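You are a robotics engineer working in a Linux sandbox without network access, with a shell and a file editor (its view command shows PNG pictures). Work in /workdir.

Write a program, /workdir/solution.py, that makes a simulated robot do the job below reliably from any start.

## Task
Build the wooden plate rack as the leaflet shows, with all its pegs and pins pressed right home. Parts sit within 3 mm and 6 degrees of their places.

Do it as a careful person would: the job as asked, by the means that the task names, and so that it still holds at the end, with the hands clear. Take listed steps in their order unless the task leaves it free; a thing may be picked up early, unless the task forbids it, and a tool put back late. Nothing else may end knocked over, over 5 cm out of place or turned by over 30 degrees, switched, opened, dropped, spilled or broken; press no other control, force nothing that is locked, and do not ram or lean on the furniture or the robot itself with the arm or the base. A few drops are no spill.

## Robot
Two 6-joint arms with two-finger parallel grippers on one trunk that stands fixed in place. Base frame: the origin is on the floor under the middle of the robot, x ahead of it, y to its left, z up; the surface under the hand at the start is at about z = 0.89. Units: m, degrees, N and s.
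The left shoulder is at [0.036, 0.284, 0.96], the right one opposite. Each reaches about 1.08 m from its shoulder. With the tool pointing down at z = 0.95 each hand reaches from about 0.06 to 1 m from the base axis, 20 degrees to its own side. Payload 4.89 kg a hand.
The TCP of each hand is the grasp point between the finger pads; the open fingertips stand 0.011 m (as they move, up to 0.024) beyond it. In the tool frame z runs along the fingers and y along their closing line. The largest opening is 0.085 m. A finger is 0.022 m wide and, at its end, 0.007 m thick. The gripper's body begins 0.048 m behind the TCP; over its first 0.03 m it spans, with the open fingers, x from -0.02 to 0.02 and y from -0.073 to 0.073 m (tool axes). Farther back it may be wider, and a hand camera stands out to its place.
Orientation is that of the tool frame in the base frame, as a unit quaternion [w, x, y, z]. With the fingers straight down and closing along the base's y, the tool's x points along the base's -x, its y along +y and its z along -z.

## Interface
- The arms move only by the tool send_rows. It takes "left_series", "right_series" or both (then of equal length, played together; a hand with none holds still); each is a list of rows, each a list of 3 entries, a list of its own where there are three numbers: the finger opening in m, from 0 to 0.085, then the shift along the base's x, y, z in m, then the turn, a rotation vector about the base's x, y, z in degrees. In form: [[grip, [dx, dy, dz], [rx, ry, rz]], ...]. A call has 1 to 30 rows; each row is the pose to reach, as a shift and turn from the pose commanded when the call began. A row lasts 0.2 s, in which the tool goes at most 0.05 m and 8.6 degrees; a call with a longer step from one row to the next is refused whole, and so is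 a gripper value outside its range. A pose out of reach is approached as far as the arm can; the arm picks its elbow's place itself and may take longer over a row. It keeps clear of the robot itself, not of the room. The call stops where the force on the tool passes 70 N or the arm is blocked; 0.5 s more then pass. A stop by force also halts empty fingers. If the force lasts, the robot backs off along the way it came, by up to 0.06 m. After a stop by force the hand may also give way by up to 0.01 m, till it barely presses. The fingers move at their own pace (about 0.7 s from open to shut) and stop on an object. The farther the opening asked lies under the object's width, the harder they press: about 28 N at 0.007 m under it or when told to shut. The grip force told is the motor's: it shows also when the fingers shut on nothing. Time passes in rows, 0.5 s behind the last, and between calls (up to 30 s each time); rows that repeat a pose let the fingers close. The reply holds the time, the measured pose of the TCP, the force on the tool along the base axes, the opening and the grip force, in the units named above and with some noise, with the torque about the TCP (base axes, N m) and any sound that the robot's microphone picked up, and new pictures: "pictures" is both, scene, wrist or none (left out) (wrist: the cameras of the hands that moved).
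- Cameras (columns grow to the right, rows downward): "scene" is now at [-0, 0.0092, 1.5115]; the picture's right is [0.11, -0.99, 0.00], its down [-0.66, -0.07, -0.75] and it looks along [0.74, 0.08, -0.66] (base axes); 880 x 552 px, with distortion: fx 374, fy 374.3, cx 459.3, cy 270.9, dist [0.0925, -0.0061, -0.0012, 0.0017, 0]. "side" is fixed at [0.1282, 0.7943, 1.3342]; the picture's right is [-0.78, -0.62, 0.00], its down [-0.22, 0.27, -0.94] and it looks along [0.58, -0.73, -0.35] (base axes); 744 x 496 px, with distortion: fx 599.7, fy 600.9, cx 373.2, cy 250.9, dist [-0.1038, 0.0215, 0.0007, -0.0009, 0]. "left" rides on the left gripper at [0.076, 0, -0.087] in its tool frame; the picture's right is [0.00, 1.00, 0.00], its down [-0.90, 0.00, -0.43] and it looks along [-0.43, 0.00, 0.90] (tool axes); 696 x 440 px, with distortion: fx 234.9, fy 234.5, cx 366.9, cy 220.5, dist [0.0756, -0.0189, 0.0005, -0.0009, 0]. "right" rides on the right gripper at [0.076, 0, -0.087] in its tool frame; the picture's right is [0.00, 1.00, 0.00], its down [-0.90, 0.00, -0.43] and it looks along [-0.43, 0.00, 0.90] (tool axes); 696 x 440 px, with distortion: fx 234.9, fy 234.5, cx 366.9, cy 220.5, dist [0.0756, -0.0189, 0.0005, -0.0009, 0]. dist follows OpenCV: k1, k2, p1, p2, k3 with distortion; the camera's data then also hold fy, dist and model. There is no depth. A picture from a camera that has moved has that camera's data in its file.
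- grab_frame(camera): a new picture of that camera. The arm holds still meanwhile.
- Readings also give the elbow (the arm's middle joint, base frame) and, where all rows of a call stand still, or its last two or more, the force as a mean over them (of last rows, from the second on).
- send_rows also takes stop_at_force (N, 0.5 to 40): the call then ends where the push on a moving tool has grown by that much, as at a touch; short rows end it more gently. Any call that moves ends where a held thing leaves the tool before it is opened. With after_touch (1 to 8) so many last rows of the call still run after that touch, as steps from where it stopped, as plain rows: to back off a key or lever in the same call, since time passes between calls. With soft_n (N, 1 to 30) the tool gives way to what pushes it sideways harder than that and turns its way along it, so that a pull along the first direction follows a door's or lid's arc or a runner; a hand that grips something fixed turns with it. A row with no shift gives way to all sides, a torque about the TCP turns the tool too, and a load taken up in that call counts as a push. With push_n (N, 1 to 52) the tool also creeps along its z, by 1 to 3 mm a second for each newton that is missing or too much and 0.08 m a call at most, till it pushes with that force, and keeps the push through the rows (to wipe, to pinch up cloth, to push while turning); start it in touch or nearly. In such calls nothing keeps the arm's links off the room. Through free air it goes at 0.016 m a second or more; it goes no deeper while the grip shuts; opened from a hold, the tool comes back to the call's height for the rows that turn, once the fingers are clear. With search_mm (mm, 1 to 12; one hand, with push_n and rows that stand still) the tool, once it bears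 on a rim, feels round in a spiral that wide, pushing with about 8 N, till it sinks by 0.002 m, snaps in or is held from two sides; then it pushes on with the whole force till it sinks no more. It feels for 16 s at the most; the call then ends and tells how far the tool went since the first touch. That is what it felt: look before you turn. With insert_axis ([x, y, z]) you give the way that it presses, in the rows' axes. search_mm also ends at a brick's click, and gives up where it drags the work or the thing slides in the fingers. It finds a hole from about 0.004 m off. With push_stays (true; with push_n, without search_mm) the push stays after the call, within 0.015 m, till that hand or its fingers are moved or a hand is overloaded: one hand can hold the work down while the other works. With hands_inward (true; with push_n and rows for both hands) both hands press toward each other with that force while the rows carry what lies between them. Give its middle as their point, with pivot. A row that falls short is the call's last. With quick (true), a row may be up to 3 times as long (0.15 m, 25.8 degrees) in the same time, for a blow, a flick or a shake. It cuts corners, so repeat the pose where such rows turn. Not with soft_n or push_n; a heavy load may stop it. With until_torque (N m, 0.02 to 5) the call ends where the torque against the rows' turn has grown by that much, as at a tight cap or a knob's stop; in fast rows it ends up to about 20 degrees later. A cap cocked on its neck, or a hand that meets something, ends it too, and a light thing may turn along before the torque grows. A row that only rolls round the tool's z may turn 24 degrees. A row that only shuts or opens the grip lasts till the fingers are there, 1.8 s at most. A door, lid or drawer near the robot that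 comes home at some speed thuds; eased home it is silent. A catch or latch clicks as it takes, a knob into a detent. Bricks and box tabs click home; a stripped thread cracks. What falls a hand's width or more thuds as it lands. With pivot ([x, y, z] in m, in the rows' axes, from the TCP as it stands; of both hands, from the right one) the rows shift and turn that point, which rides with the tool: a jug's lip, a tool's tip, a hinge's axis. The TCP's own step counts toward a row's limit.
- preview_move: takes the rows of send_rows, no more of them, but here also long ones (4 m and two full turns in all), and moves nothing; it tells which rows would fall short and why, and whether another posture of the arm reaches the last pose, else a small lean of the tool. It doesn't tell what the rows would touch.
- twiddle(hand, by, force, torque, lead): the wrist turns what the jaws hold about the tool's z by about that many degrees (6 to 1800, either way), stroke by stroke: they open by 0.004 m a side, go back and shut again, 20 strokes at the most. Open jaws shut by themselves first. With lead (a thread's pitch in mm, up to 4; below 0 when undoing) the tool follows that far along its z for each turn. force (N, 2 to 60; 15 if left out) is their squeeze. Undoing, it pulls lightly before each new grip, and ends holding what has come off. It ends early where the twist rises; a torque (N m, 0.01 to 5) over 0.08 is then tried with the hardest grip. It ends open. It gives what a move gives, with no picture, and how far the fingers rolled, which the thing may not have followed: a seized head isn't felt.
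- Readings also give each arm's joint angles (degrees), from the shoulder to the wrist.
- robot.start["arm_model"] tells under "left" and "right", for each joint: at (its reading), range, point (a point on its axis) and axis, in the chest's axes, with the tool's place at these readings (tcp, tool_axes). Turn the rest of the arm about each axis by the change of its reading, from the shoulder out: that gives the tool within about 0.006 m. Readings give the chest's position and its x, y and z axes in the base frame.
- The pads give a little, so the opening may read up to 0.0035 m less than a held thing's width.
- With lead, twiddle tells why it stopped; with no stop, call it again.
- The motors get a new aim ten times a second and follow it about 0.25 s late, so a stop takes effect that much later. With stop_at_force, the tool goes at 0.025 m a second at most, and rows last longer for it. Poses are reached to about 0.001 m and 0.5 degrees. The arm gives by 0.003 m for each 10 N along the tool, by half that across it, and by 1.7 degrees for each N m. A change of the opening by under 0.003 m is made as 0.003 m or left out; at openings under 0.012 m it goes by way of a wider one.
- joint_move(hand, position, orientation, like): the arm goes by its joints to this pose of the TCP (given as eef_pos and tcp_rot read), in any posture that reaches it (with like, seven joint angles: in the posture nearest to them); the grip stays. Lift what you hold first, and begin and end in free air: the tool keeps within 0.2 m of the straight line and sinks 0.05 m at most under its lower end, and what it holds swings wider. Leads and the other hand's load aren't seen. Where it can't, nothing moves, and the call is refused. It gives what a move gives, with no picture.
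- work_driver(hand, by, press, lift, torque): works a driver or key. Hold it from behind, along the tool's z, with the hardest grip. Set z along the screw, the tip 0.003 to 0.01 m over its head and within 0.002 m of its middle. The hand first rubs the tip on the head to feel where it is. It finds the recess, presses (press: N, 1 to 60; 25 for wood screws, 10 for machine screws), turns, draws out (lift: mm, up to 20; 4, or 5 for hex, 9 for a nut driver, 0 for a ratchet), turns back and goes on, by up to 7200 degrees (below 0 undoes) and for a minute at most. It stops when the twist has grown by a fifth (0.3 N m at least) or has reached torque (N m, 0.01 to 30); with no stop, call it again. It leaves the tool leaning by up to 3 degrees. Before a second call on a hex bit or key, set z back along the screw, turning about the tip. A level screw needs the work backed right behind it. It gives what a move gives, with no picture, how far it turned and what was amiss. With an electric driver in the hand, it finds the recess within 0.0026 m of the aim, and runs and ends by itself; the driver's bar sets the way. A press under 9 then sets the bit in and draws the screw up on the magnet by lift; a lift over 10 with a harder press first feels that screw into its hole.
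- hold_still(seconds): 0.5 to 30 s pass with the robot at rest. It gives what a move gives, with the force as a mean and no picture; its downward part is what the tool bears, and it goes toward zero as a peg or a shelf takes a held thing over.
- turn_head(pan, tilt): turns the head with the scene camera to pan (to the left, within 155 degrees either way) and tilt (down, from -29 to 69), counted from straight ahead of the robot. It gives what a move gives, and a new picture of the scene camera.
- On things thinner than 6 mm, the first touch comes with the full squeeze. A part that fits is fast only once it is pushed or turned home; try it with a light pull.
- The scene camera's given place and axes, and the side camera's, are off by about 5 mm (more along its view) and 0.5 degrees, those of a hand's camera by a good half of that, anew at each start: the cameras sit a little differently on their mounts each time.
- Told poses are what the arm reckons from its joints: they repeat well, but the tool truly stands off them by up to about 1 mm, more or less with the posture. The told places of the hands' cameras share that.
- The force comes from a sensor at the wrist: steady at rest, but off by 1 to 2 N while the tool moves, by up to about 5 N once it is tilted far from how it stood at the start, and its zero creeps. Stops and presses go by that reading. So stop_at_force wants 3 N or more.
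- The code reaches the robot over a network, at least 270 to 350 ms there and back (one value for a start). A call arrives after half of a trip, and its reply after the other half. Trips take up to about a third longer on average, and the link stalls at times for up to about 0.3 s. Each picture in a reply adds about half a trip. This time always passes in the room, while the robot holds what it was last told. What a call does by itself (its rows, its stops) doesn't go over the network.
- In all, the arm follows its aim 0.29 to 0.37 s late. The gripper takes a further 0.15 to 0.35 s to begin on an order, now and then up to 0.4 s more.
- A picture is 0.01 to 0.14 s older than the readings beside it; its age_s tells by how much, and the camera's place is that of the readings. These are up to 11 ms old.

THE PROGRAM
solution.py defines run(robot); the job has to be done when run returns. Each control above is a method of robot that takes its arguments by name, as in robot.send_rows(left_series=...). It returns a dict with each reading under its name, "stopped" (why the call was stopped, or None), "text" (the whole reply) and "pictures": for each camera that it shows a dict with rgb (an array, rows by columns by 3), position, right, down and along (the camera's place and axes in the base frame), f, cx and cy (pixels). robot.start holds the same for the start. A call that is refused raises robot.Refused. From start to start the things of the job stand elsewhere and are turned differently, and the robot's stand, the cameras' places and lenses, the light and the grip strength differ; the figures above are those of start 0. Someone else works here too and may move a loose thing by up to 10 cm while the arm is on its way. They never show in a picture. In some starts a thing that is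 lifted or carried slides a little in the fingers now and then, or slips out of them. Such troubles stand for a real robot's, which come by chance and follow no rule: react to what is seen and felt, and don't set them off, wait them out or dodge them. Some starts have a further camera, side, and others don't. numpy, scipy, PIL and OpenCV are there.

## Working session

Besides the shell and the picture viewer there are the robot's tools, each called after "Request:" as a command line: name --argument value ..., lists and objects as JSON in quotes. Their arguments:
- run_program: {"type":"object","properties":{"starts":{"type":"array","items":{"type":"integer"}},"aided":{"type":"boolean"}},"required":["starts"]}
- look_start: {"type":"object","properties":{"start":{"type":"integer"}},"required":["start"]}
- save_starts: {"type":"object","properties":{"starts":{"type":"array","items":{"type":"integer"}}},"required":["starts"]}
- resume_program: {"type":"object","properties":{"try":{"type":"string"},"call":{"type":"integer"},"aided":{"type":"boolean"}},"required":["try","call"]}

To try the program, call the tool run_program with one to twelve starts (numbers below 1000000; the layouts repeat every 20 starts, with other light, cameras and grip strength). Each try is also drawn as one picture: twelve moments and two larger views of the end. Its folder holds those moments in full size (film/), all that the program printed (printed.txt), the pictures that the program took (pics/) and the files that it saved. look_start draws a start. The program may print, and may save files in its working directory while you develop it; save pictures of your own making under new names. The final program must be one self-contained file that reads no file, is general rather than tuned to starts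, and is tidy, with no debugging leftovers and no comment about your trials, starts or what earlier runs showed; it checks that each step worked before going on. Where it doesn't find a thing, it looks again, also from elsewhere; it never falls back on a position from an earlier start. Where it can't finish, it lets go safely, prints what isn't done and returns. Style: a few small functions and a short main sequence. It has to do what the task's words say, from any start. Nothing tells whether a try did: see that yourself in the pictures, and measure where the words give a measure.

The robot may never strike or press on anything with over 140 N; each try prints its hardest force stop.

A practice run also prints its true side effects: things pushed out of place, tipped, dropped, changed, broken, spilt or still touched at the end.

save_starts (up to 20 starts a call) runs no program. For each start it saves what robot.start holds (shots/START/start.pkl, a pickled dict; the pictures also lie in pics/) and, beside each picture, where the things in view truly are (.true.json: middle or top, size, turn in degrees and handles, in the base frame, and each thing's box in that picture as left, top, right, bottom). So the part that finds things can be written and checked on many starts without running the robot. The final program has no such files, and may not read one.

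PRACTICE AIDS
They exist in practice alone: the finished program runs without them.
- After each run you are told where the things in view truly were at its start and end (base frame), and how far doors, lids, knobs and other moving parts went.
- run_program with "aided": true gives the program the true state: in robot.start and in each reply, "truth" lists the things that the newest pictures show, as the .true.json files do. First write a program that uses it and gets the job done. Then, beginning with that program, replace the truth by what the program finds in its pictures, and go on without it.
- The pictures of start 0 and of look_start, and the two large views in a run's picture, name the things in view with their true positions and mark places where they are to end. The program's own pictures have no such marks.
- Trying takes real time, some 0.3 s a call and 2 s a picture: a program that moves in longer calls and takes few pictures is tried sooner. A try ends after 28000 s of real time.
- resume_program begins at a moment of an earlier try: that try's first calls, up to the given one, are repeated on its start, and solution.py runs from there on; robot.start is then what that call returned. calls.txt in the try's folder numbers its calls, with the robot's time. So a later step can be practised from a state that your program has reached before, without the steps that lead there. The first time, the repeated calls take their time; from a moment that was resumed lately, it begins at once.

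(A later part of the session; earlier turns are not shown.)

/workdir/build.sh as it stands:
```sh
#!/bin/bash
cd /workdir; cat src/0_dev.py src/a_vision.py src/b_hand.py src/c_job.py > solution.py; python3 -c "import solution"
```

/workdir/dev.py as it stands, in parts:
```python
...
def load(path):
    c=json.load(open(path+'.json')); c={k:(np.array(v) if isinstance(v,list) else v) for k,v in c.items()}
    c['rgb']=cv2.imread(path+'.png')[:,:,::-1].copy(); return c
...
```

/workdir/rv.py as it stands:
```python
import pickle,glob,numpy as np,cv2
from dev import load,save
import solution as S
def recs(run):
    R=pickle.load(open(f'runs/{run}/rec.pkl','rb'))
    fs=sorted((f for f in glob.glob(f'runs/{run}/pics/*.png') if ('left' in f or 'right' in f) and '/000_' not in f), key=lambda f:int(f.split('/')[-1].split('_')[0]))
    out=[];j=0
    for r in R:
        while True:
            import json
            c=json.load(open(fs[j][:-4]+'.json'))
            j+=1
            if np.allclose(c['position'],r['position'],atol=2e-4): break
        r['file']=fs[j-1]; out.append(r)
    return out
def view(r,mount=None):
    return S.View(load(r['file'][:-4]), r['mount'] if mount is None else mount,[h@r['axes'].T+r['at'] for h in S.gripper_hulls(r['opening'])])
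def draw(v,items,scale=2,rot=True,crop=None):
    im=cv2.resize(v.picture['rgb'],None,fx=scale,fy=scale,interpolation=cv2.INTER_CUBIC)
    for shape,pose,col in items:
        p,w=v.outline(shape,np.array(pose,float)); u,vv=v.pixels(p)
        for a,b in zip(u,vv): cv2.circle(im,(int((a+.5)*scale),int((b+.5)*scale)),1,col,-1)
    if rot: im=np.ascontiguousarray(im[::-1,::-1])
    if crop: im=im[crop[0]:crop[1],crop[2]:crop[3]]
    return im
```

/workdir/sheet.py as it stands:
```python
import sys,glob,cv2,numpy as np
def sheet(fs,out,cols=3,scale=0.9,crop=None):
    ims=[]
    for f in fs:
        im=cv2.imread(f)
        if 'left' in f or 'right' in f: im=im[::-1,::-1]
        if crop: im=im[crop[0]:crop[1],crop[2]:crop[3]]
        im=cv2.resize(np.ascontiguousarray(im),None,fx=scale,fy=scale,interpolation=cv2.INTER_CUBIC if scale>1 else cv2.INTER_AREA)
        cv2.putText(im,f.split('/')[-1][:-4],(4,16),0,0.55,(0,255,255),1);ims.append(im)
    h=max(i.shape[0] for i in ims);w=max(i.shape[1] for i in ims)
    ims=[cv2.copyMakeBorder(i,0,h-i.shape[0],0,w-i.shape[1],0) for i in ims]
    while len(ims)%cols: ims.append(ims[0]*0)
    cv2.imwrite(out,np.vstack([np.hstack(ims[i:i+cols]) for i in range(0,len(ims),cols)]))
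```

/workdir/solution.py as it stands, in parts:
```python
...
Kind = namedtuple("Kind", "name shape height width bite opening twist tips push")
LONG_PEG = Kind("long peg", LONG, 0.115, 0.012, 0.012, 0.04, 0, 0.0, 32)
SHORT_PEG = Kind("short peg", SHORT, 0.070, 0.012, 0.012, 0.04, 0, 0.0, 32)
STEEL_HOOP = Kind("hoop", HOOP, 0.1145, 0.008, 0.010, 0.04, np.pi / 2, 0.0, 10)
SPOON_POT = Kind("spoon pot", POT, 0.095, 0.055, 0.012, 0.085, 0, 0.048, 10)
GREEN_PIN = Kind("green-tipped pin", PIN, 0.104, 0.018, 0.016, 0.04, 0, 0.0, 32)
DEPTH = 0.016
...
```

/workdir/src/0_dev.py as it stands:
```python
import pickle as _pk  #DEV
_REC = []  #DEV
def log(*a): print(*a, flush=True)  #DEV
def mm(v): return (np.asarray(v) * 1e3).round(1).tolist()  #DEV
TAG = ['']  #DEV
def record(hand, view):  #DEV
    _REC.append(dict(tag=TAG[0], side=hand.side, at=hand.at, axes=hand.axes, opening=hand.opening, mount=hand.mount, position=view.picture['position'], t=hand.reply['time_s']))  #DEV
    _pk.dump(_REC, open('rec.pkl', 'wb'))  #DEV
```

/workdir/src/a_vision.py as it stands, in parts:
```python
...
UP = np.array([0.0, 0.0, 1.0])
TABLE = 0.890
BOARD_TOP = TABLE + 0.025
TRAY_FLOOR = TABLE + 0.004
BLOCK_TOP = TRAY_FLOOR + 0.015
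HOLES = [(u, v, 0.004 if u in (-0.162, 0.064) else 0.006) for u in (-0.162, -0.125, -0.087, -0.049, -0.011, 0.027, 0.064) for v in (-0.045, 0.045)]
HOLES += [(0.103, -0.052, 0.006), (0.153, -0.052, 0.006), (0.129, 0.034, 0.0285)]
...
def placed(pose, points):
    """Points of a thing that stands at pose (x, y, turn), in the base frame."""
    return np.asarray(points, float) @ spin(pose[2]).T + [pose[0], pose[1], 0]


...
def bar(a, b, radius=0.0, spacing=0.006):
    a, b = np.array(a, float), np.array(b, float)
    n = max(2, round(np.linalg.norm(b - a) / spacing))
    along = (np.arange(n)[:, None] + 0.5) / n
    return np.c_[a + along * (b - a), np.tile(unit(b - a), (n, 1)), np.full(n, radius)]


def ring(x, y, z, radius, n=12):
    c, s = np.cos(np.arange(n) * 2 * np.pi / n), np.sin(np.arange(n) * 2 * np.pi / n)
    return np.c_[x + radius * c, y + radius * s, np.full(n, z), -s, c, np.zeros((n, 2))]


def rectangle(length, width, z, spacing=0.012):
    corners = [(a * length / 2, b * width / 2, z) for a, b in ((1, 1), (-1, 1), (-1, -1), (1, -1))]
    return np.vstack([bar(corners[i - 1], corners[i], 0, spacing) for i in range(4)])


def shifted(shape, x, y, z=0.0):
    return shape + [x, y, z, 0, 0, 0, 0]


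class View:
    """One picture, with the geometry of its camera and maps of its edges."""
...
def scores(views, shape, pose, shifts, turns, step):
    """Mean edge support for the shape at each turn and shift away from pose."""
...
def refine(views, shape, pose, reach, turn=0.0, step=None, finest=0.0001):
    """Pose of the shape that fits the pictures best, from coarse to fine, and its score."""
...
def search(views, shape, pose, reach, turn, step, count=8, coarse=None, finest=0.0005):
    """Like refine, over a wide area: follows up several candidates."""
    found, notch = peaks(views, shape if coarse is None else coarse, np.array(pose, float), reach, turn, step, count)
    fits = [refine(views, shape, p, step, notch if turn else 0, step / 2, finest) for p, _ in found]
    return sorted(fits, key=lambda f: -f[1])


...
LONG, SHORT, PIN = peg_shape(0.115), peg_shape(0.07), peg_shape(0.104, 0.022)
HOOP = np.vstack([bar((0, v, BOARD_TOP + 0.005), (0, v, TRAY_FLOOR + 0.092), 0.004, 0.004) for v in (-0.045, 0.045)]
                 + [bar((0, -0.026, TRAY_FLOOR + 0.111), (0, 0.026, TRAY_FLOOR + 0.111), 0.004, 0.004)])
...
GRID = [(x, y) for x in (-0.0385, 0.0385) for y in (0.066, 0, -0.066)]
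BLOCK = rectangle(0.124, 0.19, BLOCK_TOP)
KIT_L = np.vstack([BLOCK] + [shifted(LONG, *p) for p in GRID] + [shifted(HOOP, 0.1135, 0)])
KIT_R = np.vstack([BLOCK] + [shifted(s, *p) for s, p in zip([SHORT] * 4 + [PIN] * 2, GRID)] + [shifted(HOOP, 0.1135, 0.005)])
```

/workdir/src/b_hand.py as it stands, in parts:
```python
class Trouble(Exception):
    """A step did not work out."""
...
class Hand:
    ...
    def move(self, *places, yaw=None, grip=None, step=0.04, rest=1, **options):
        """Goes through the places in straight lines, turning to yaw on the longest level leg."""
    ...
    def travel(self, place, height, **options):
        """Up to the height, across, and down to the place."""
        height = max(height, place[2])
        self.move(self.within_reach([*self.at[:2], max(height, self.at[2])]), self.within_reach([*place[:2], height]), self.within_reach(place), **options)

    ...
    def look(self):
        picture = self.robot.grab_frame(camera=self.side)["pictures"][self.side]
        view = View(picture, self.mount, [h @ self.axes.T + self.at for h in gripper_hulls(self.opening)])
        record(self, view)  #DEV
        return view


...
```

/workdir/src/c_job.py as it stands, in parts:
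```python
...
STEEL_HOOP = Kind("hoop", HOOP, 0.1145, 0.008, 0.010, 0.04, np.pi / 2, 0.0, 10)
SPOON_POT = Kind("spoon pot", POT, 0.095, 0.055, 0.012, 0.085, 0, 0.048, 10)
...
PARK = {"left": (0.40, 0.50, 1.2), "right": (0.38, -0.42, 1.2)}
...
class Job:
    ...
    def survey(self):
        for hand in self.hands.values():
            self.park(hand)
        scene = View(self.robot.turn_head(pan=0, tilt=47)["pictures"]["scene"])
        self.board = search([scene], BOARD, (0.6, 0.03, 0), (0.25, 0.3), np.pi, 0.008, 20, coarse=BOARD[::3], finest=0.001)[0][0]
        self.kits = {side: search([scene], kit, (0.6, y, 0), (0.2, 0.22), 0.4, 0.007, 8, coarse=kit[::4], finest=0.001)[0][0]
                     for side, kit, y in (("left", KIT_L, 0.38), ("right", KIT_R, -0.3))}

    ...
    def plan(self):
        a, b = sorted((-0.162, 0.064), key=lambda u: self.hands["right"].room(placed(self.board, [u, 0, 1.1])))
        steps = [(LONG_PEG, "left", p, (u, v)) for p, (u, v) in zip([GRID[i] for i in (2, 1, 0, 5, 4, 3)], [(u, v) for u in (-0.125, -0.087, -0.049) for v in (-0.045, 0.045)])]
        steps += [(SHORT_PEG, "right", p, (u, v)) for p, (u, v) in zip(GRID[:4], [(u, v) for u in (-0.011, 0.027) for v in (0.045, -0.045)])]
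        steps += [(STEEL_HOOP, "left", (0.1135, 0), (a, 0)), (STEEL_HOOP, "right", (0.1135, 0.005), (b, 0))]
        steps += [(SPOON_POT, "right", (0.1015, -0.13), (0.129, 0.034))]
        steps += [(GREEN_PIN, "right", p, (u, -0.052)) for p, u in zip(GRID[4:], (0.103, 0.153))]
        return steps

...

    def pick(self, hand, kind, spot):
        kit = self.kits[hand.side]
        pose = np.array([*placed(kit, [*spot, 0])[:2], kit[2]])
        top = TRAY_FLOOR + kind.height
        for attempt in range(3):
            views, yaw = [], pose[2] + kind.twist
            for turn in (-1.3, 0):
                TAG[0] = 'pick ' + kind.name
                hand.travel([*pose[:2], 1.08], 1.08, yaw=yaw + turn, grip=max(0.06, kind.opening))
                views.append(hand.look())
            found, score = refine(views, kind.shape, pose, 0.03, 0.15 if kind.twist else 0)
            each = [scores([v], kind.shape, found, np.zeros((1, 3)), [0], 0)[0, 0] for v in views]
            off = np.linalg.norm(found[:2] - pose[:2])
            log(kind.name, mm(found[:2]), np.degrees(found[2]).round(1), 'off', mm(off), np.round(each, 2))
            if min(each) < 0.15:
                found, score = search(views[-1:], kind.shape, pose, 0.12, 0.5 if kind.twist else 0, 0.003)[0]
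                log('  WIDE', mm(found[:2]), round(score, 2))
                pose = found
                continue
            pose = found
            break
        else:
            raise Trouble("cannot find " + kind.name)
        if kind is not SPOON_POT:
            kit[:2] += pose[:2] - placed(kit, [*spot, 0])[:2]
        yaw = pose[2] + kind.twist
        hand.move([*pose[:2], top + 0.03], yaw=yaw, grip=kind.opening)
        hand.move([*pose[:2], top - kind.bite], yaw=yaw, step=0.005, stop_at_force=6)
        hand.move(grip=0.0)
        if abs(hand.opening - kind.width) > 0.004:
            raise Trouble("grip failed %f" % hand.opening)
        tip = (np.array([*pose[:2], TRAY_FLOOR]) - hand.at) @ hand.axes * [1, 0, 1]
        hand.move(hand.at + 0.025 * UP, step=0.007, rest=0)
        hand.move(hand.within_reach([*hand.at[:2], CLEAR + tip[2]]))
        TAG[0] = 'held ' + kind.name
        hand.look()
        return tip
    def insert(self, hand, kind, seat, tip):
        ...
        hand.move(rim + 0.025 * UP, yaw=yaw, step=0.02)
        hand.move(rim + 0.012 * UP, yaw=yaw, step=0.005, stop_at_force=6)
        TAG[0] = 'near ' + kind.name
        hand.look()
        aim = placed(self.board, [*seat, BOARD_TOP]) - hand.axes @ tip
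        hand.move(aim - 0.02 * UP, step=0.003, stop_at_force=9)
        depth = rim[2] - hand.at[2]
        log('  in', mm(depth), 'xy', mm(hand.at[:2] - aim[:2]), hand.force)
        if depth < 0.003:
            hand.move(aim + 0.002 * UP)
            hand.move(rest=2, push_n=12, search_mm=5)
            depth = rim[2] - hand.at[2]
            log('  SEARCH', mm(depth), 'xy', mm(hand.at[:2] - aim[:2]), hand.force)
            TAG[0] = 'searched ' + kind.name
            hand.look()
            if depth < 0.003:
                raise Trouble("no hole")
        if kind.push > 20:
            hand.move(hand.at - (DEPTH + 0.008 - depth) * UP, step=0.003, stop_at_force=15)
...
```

View /workdir/v/a.png

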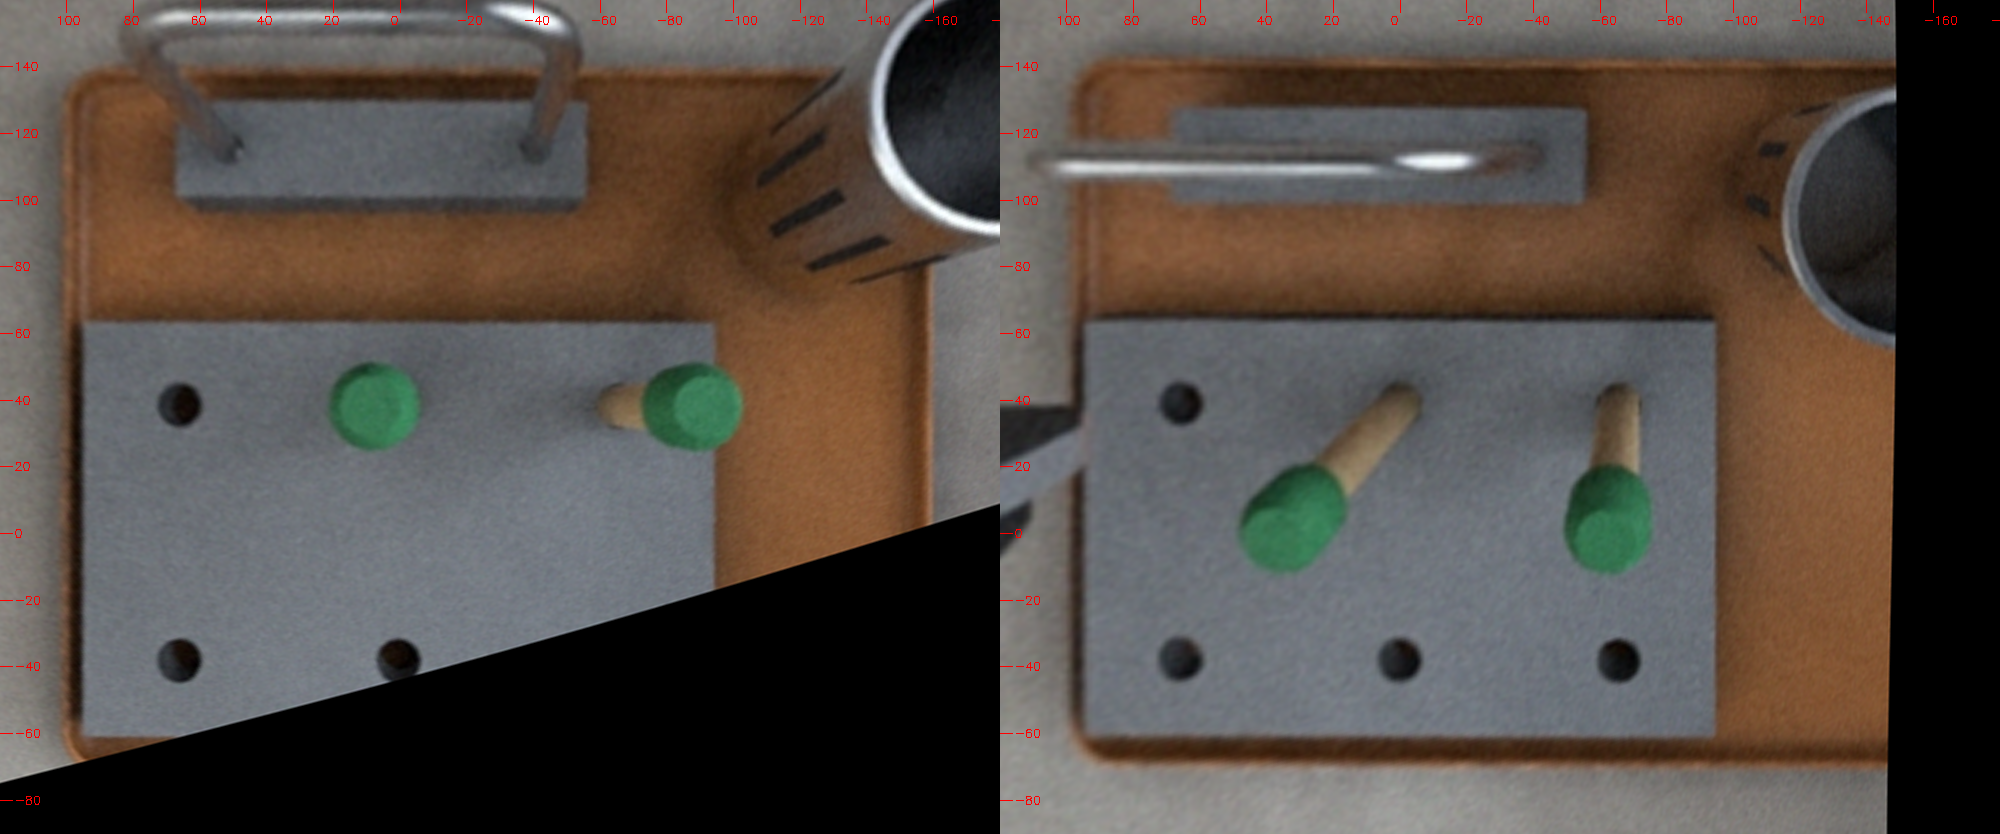

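```bash
cd /workdir && cat > t2.py <<'E'
from rv import *
from scipy.optimize import minimize
def sc(views,shape,pose): 
    return S.scores(views,shape,np.array(pose,float),np.zeros((1,3)),[0],0)[0,0]
def holes(z,r=0.0063): return np.vstack([S.ring(x,y,z,r,16) for x,y in S.GRID])
for run,side,kit in (('006_start3','right',(0.6473,-0.2988,0)),('006_start3','left',(0.614,0.342,0.17)),('006_start0','left',(0.672,0.444,-0.105)),('006_start2','left',(0.63,0.28,-0.24))):
    R=recs(run)
    rs=[r for r in R if r['tag'].startswith('pick') and r['side']==side]
    if side=='right': rs=[r for r in rs if 'pin' not in r['tag'] and 'pot' not in r['tag']]
    vs=[view(r) for r in rs[-8:]]
    best=None
    pose,_=S.refine(vs,np.vstack([S.BLOCK,holes(0.909)]),kit,0.02,0.1)
    for z in np.arange(0.906,0.9121,0.001):
        p,s=S.refine(vs,holes(z),pose,0.002,0.01)
        if best is None or s>best[0]: best=(s,z,p)
    print(run,side,'holes',best)
    _,z,pose=best
    print(' r',[(r,round(sc(vs,holes(z,r),pose),3)) for r in (0.0058,0.006,0.0062,0.0064,0.0066,0.0068)])
    def edge(name,axis,c,a,b,zs):
        out=[]
        for zz in zs:
            for d in np.arange(-0.004,0.0041,0.00025):
                sh=S.bar((c+d,a,zz),(c+d,b,zz),0,0.003) if axis==0 else S.bar((a,c+d,zz),(b,c+d,zz),0,0.003)
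                out.append((round(sc(vs,sh,pose),2),round((c+d)*1e3,2),round(zz,4)))
        print('  ',name,sorted(out)[-1])
    edge('blk x-',0,-0.062,-0.09,0.09,[z]);edge('blk x+',0,0.062,-0.09,0.09,[z]);edge('blk y-',1,-0.095,-0.06,0.06,[z]);edge('blk y+',1,0.095,-0.06,0.06,[z])
    y0=0.005*(side=='right'); zs=np.arange(0.912,0.921,0.001)
    edge('hb x-',0,0.0995,y0-0.055,y0+0.055,zs);edge('hb x+',0,0.1275,y0-0.055,y0+0.055,zs);edge('hb y-',1,y0-0.059,0.1,0.127,zs);edge('hb y+',1,y0+0.059,0.1,0.127,zs)
    zs=np.arange(0.894,0.912,0.002)
    edge('tray x+',0,0.143,-0.08,0.08,zs);edge('tray x-',0,-0.071,-0.08,0.08,zs);edge('tray y+',1,0.102,-0.05,0.12,zs);edge('tray y-',1,-0.102-0.06*(side=='right'),-0.05,0.12,zs)
E
time python3 t2.py
```

```text
006_start3 right holes (np.float64(0.4154360741376877), np.float64(0.907), array([ 6.47362500e-01, -2.98341667e-01,  4.15592170e-04]))
 r [(0.0058, np.float64(0.392)), (0.006, np.float64(0.406)), (0.0062, np.float64(0.414)), (0.0064, np.float64(0.416)), (0.0066, np.float64(0.412)), (0.0068, np.float64(0.403))]
   blk x- (np.float64(0.48), np.float64(-61.5), np.float64(0.907))
   blk x+ (np.float64(0.45), np.float64(64.0), np.float64(0.907))
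   blk y- (np.float64(0.41), np.float64(-95.25), np.float64(0.907))
   blk y+ (np.float64(0.62), np.float64(95.25), np.float64(0.907))
   hb x- (np.float64(0.44), np.float64(99.75), np.float64(0.915))
   hb x+ (np.float64(0.41), np.float64(128.25), np.float64(0.915))
   hb y- (np.float64(0.47), np.float64(-55.75), np.float64(0.915))
   hb y+ (np.float64(0.41), np.float64(65.0), np.float64(0.915))
   tray x+ (np.float64(0.37), np.float64(144.5), np.float64(0.898))
   tray x- (np.float64(0.49), np.float64(-74.0), np.float64(0.9))
   tray y+ (np.float64(0.43), np.float64(102.0), np.float64(0.902))
   tray y- (np.float64(0.3), np.float64(-162.0), np.float64(0.902))
006_start3 left holes (np.float64(0.4994807429611683), np.float64(0.908), array([0.61933333, 0.34316667, 0.14851505]))
 r [(0.0058, np.float64(0.494)), (0.006, np.float64(0.5)), (0.0062, np.float64(0.501)), (0.0064, np.float64(0.497)), (0.0066, np.float64(0.487)), (0.0068, np.float64(0.473))]
   blk x- (np.float64(0.45), np.float64(-61.5), np.float64(0.908))
   blk x+ (np.float64(0.5), np.float64(64.25), np.float64(0.908))
   blk y- (np.float64(0.5), np.float64(-95.0), np.float64(0.908))
   blk y+ (np.float64(0.5), np.float64(95.5), np.float64(0.908))
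   hb x- (np.float64(0.42), np.float64(100.25), np.float64(0.914))
   hb x+ (np.float64(0.41), np.float64(128.75), np.float64(0.914))
   hb y- (np.float64(0.44), np.float64(-60.75), np.float64(0.915))
   hb y+ (np.float64(0.42), np.float64(60.25), np.float64(0.916))
   tray x+ (np.float64(0.35), np.float64(144.25), np.float64(0.896))
   tray x- (np.float64(0.54), np.float64(-73.5), np.float64(0.902))
   tray y+ (np.float64(0.41), np.float64(102.0), np.float64(0.902))
   tray y- (np.float64(0.53), np.float64(-102.0), np.float64(0.902))
006_start0 left holes (np.float64(0.5668113976716995), np.float64(0.908), array([ 0.67135417,  0.44508333, -0.09812481]))
 r [(0.0058, np.float64(0.495)), (0.006, np.float64(0.534)), (0.0062, np.float64(0.559)), (0.0064, np.float64(0.572)), (0.0066, np.float64(0.574)), (0.0068, np.float64(0.567))]
   blk x- (np.float64(0.5), np.float64(-61.25), np.float64(0.908))
   blk x+ (np.float64(0.54), np.float64(63.75), np.float64(0.908))
   blk y- (np.float64(0.61), np.float64(-95.0), np.float64(0.908))
   blk y+ (np.float64(0.62), np.float64(95.0), np.float64(0.908))
   hb x- (np.float64(0.61), np.float64(99.75), np.float64(0.915))
   hb x+ (np.float64(0.45), np.float64(128.0), np.float64(0.915))
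   hb y- (np.float64(0.49), np.float64(-60.75), np.float64(0.915))
   hb y+ (np.float64(0.51), np.float64(59.75), np.float64(0.916))
   tray x+ (np.float64(0.45), np.float64(141.5), np.float64(0.9))
   tray x- (np.float64(0.56), np.float64(-74.0), np.float64(0.9))
   tray y+ (np.float64(0.47), np.float64(105.0), np.float64(0.896))
   tray y- (np.float64(0.69), np.float64(-102.5), np.float64(0.902))
006_start2 left holes (np.float64(0.4991711788752582), np.float64(0.908), array([ 0.63039583,  0.28789583, -0.2408594 ]))
 r [(0.0058, np.float64(0.466)), (0.006, np.float64(0.485)), (0.0062, np.float64(0.496)), (0.0064, np.float64(0.501)), (0.0066, np.float64(0.498)), (0.0068, np.float64(0.49))]
   blk x- (np.float64(0.44), np.float64(-61.5), np.float64(0.908))
   blk x+ (np.float64(0.48), np.float64(63.75), np.float64(0.908))
   blk y- (np.float64(0.52), np.float64(-95.0), np.float64(0.908))
   blk y+ (np.float64(0.56), np.float64(95.25), np.float64(0.908))
   hb x- (np.float64(0.43), np.float64(99.75), np.float64(0.915))
   hb x+ (np.float64(0.4), np.float64(128.0), np.float64(0.915))
   hb y- (np.float64(0.42), np.float64(-60.5), np.float64(0.914))
   hb y+ (np.float64(0.39), np.float64(60.25), np.float64(0.915))
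   tray x+ (np.float64(0.36), np.float64(140.5), np.float64(0.902))
   tray x- (np.float64(0.57), np.float64(-73.5), np.float64(0.902))
   tray y+ (np.float64(0.44), np.float64(102.25), np.float64(0.902))
   tray y- (np.float64(0.54), np.float64(-102.0), np.float64(0.902))
real	0m18.911s
user	0m18.770s
sys	0m0.314s
```

```bash
cd /workdir && python3 - <<'E'
from rv import *
from sheet import sheet
R=recs('006_start3')
fs=[]
seen=set()
for r in R:
    k=r['tag']
    if k.split()[0] in('held','over','near') and k not in seen:
        seen.add(k); fs.append(r['file'])
sheet(fs,'v/a.png',cols=6,scale=1.1,crop=(40,380,180,480))
E
```

```text
(no output)
```

View /workdir/v/a.png

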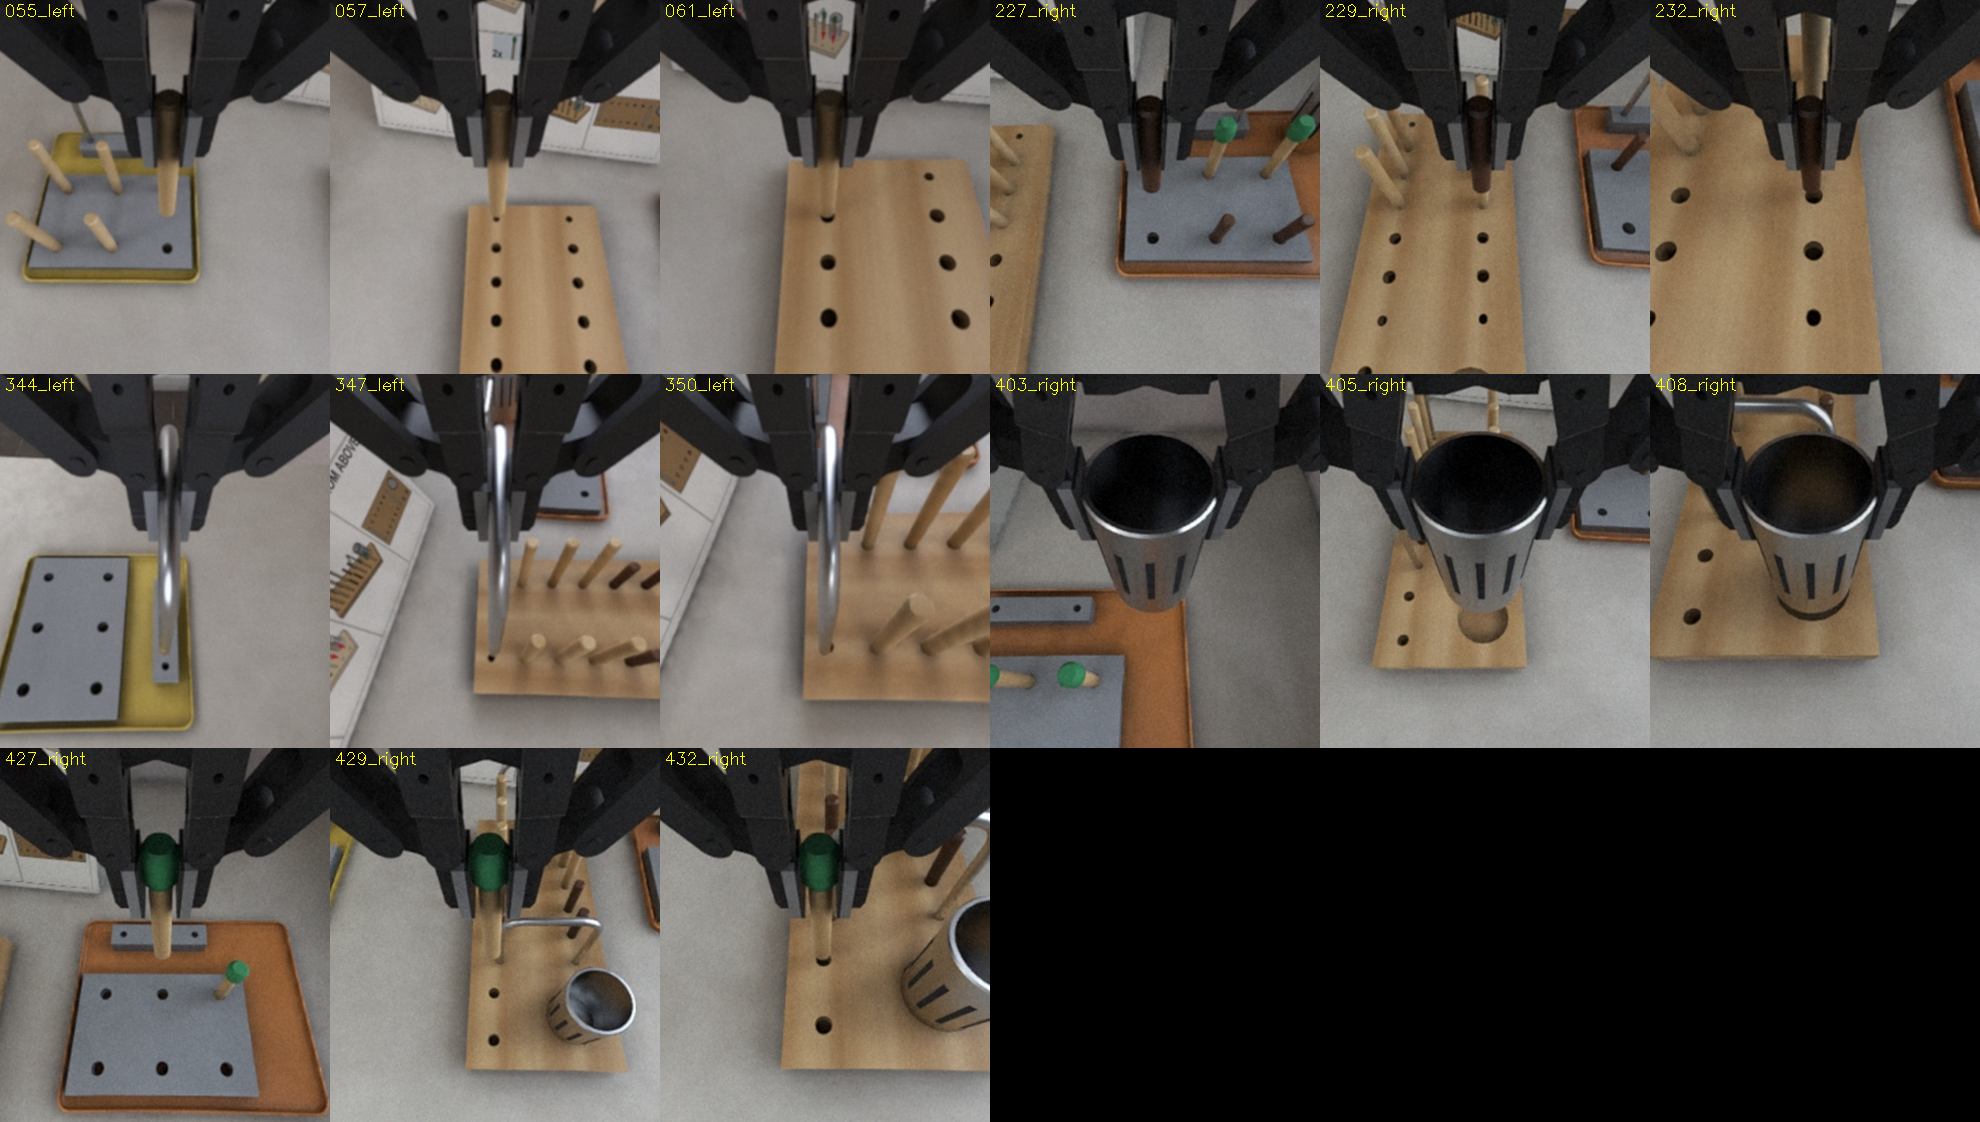

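```bash
cd /workdir && python3 - <<'E'
import re
a=open('src/a_vision.py').read()
a=a.replace("BLOCK_TOP = TRAY_FLOOR + 0.015\n","BLOCK_TOP = TRAY_FLOOR + 0.014\n")
i=a.index("BLOCK = rectangle(0.124")
a=a[:i]+'''SOCKETS = {"left": [(LONG, p) for p in GRID] + [(HOOP, (0.114, 0))],
           "right": list(zip([SHORT] * 4 + [PIN] * 2, GRID)) + [(HOOP, (0.114, 0.0047))]}


def kit_shape(side, taken=()):
    """A tray with its two blocks and the parts that still stand in them."""
    bay, hoop = 0.06 * (side == "right"), SOCKETS[side][-1][1]
    parts = [shifted(rectangle(0.125, 0.19, BLOCK_TOP), 0.0012, 0), shifted(rectangle(0.028, 0.1205, BOARD_TOP, 0.008), *hoop),
             shifted(rectangle(0.219, 0.204 + bay, TABLE + 0.012, 0.03), 0.036, -bay / 2)]
    for shape, spot in SOCKETS[side]:
        if spot not in taken:
            parts.append(shifted(shape[::2], *spot))
        elif shape is not HOOP:
            parts.append(ring(*spot, BLOCK_TOP, 0.0063, 16))
    return np.vstack(parts)
'''
open('src/a_vision.py','w').write(a)
c=open('src/c_job.py').read()
c=c.replace('''        self.kits = {side: search([scene], kit, (0.6, y, 0), (0.2, 0.22), 0.4, 0.007, 8, coarse=kit[::4], finest=0.001)[0][0]
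                     for side, kit, y in (("left", KIT_L, 0.38), ("right", KIT_R, -0.3))}''','''        self.kits = {side: search([scene], kit_shape(side), (0.6, y, 0), (0.2, 0.22), 0.4, 0.007, 8, coarse=kit_shape(side)[::2], finest=0.001)[0][0]
                     for side, y in (("left", 0.38), ("right", -0.3))}
        self.taken = {side: [] for side in PARK}''')
c=c.replace('(0.1135, 0), (a, 0)), (STEEL_HOOP, "right", (0.1135, 0.005)','(0.114, 0), (a, 0)), (STEEL_HOOP, "right", (0.114, 0.0047)')
i=c.index("    def pick(self"); j=c.index("        yaw = pose[2] + kind.twist\n        hand.move([*pose[:2], top + 0.03]")
c=c[:i]+'''    def pick(self, hand, kind, spot):
        top = TRAY_FLOOR + kind.height
        shape = kit_shape(hand.side, self.taken[hand.side])
        for attempt in range(4):
            kit = self.kits[hand.side]
            pose = np.array([*placed(kit, [*spot, 0])[:2], kit[2]])
            views = []
            for turn in (-1.3, 0):
                TAG[0] = 'pick ' + kind.name
                hand.travel([*pose[:2], 1.08], 1.08, yaw=pose[2] + kind.twist + turn, grip=max(0.06, kind.opening))
                views.append(hand.look())
            fits = search(views[-1:], shape, kit, 0.11, 0.5, 0.006, 6, coarse=shape[::2]) + [refine(views[-1:], shape, kit, 0.004, 0.02, finest=0.0005)]
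            best = max(fits, key=lambda f: f[1])
            new, score = refine(views, shape, best[0], 0.002, 0.01)
            self.kits[hand.side] = new
            pose = np.array([*placed(new, [*spot, 0])[:2], new[2]])
            found, _ = refine(views, kind.shape, pose, 0.015 if kind is SPOON_POT else 0.002)
            each = [scores([v], kind.shape, found, np.zeros((1, 3)), [0], 0)[0, 0] for v in views]
            off = np.linalg.norm(new[:2] - kit[:2])
            log(kind.name, 'kit', mm(new[:2] - kit[:2]), np.degrees(new[2] - kit[2]).round(1), '%.2f' % score, 'alt %.2f' % max([f[1] for f in fits if np.linalg.norm(f[0][:2] - best[0][:2]) > 0.01] + [0]), 'part', mm(found[:2] - pose[:2]), np.round(each, 2), 'KITMOVED' if off > 0.004 and self.taken[hand.side] else '')
            if off > 0.02:
                continue
            if kind is not STEEL_HOOP:
                pose = found
            if min(each) < 0.12:
                raise Trouble("cannot find " + kind.name)
            break
        self.taken[hand.side].append(spot)
'''+c[j:]
c=c.replace('''        if depth < 0.003:
            hand.move(aim + 0.002 * UP)
            hand.move(rest=2, push_n=12, search_mm=5)''','''        if depth < 0.003:
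            hand.move(rest=2, push_n=12, search_mm=4)''')
open('src/c_job.py','w').write(c)
d=open('src/0_dev.py').read()
d=d.replace("def record(hand, view):","def record(hand, view, reply):").replace("t=hand.reply['time_s']","t=hand.reply['time_s'], truth=reply.get('truth')")
open('src/0_dev.py','w').write(d)
b=open('src/b_hand.py').read()
b=b.replace('''        picture = self.robot.grab_frame(camera=self.side)["pictures"][self.side]
        view = View(picture,''','''        reply = self.robot.grab_frame(camera=self.side)
        view = View(reply["pictures"][self.side],''').replace("record(self, view)","record(self, view, reply)")
open('src/b_hand.py','w').write(b)
E
./build.sh && cat t1.py | head -40
```

```text
import sys,time,pickle,json
exec(open('src/a_vision.py').read())
for s in range(20):
    st=pickle.load(open(f'shots/{s}/start.pkl','rb'));T=json.load(open(f'shots/{s}/pics/000_scene.true.json'))['things']
    v=View(st['pictures']['scene']);t=time.time()
    f=search([v],BOARD,(0.6,0.03,0),(0.25,0.3),np.pi,0.008,20,coarse=BOARD[::3],finest=0.001)
    b=[t for t in T if 'board' in t['name']][0]
    e=f[0][0]-[*b['centre'][:2],np.radians(b['yaw'])]
    print(s,(e[:2]*1e3).round(0),round((np.degrees(e[2])+180)%360-180,1),'%.2f %.2f'%(f[0][1],max([x[1] for x in f if np.linalg.norm(x[0][:2]-f[0][0][:2])>0.02]+[0])),'%.1fs'%(time.time()-t),end=' | ')
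print()
# gripper mask check
from dev import load,save
import glob
def finger_hulls(w):
    tip=0.024-0.013*(w/0.085)**2
    out=[]
    for s in(-1,1):
        out.append([(x,s*y,z) for x,y,z in [(x,y,z) for sx in(-1,1) for x,y,z in[(sx*.012,w/2-.0005,tip+.001),(sx*.012,w/2+.009,tip+.001),(sx*.012,w/2-.0005,tip-.04),(sx*.015,w/2+.018,tip-.03)]]])
        out.append([(x,s*y,z) for x,y,z in [(x,y,z) for sx in(-1,1) for x,y,z in[(sx*.021,w/2+.001,tip-.04),(sx*.016,w/2+.032,tip-.04),(sx*.021,.004,-.075),(sx*.021,.075,-.075)]]])
    out.append([(x,y,z) for y in(-.035,.035) for x,z in((-.02,-.047),(.021,-.047),(.038,-.075),(0,-.08))])
    return np.array(out[:4]),np.array(out[4])
ims=[]
for f,w in(('runs/003_start0/pics/002_left',.085),('runs/004_start0/pics/001_left',.04),('runs/004_start0/pics/009_left',.012),('runs/004_start0/pics/055_left',0.)):
    c=load(f);v=View(c,np.r_[np.array([4.85,1.18,0.19])*1e-3,np.radians([0.2,0,0.11])])
    A=np.array([c[k] for k in('right','down','along')]);At=np.array([[0,1,0],[-.903,0,-.43],[-.43,0,.903]]);Rt=A.T@At;tcp=c['position']-Rt@[.076,0,-.087]
    im=c['rgb'].copy();h,b=finger_hulls(w)
    for P in list(h)+[b]:
        cv2.polylines(im,[cv2.convexHull(np.int32(np.column_stack(v.pixels(P@Rt.T+tcp))))],True,(0,255,0),1)
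    ims.append(im[::-1,::-1][:260])
save('v/a.png',np.vstack([np.hstack(ims[:2]),np.hstack(ims[2:])]))
```

```bash
cd /workdir && cat > t3.py <<'E'
import pickle,json,time,numpy as np
from solution import *
for s in range(20):
    st=pickle.load(open(f'shots/{s}/start.pkl','rb'));T=json.load(open(f'shots/{s}/pics/000_scene.true.json'))['things']
    v=View(st['pictures']['scene']);t=time.time()
    out=[]
    for side,y,names in (("left",0.38,('long peg',)),("right",-0.3,('short peg','green-tipped pin'))):
        f=search([v],kit_shape(side),(0.6,y,0),(0.2,0.22),0.4,0.007,8,coarse=kit_shape(side)[::2],finest=0.001)
        c=np.mean([t['centre'][:2] for t in T if t['name'] in names],0)
        out.append((mm(f[0][0][:2]-c),round(f[0][1],2),round(max([x[1] for x in f if np.linalg.norm(x[0][:2]-f[0][0][:2])>0.02]+[0]),2)))
    print(s,str(out).replace('np.float64',''),'%.1fs'%(time.time()-t))
E
python3 t3.py
```

```text
0 [([-19.2, -11.7], (0.32), (0.16)), ([-10.8, -0.2], (0.41), (0.19))] 1.3s
1 [([-3.0, -4.3], (0.38), (0.18)), ([-2.5, -2.9], (0.49), (0.21))] 1.3s
2 [([-9.0, -3.2], (0.34), (0.17)), ([-15.9, 8.0], (0.36), (0.17))] 1.2s
3 [([-5.1, -4.8], (0.37), (0.19)), ([1.6, -7.9], (0.42), (0.2))] 1.1s
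4 [([-32.7, -8.0], (0.29), (0.16)), ([-21.9, 11.3], (0.34), (0.15))] 1.3s
5 [([8.1, -3.7], (0.35), (0.2)), ([1.9, -10.5], (0.46), (0.21))] 1.2s
6 [([-12.0, -7.5], (0.33), (0.17)), ([-6.1, -1.0], (0.42), (0.2))] 1.2s
7 [([2.7, -1.5], (0.38), (0.19)), ([0.1, -1.0], (0.44), (0.21))] 1.3s
8 [([1.2, 2.2], (0.33), (0.17)), ([-0.9, 4.4], (0.4), (0.18))] 1.2s
9 [([0.3, 3.1], (0.38), (0.19)), ([-10.4, 7.0], (0.44), (0.21))] 1.2s
10 [([-4.7, 1.6], (0.37), (0.18)), ([-7.1, 7.1], (0.4), (0.18))] 1.3s
11 [([-0.4, -3.7], (0.34), (0.17)), ([-2.7, 0.6], (0.47), (0.21))] 1.2s
12 [([2.8, -3.9], (0.4), (0.21)), ([8.0, -3.5], (0.48), (0.22))] 1.3s
13 [([4.9, 4.7], (0.34), (0.18)), ([4.4, 6.9], (0.41), (0.19))] 1.2s
14 [([-0.8, -2.8], (0.36), (0.19)), ([-0.8, 3.5], (0.42), (0.19))] 1.1s
15 [([11.5, -2.2], (0.31), (0.17)), ([10.5, -8.1], (0.42), (0.2))] 1.1s
16 [([14.0, 16.6], (0.31), (0.16)), ([13.0, 6.8], (0.4), (0.19))] 1.0s
17 [([2.4, -6.3], (0.35), (0.18)), ([-2.5, -10.7], (0.44), (0.2))] 1.0s
18 [([1.7, 3.6], (0.34), (0.18)), ([-6.1, 9.5], (0.42), (0.19))] 1.1s
19 [([1.9, 3.9], (0.35), (0.18)), ([-2.6, 6.0], (0.43), (0.19))] 1.0s
```

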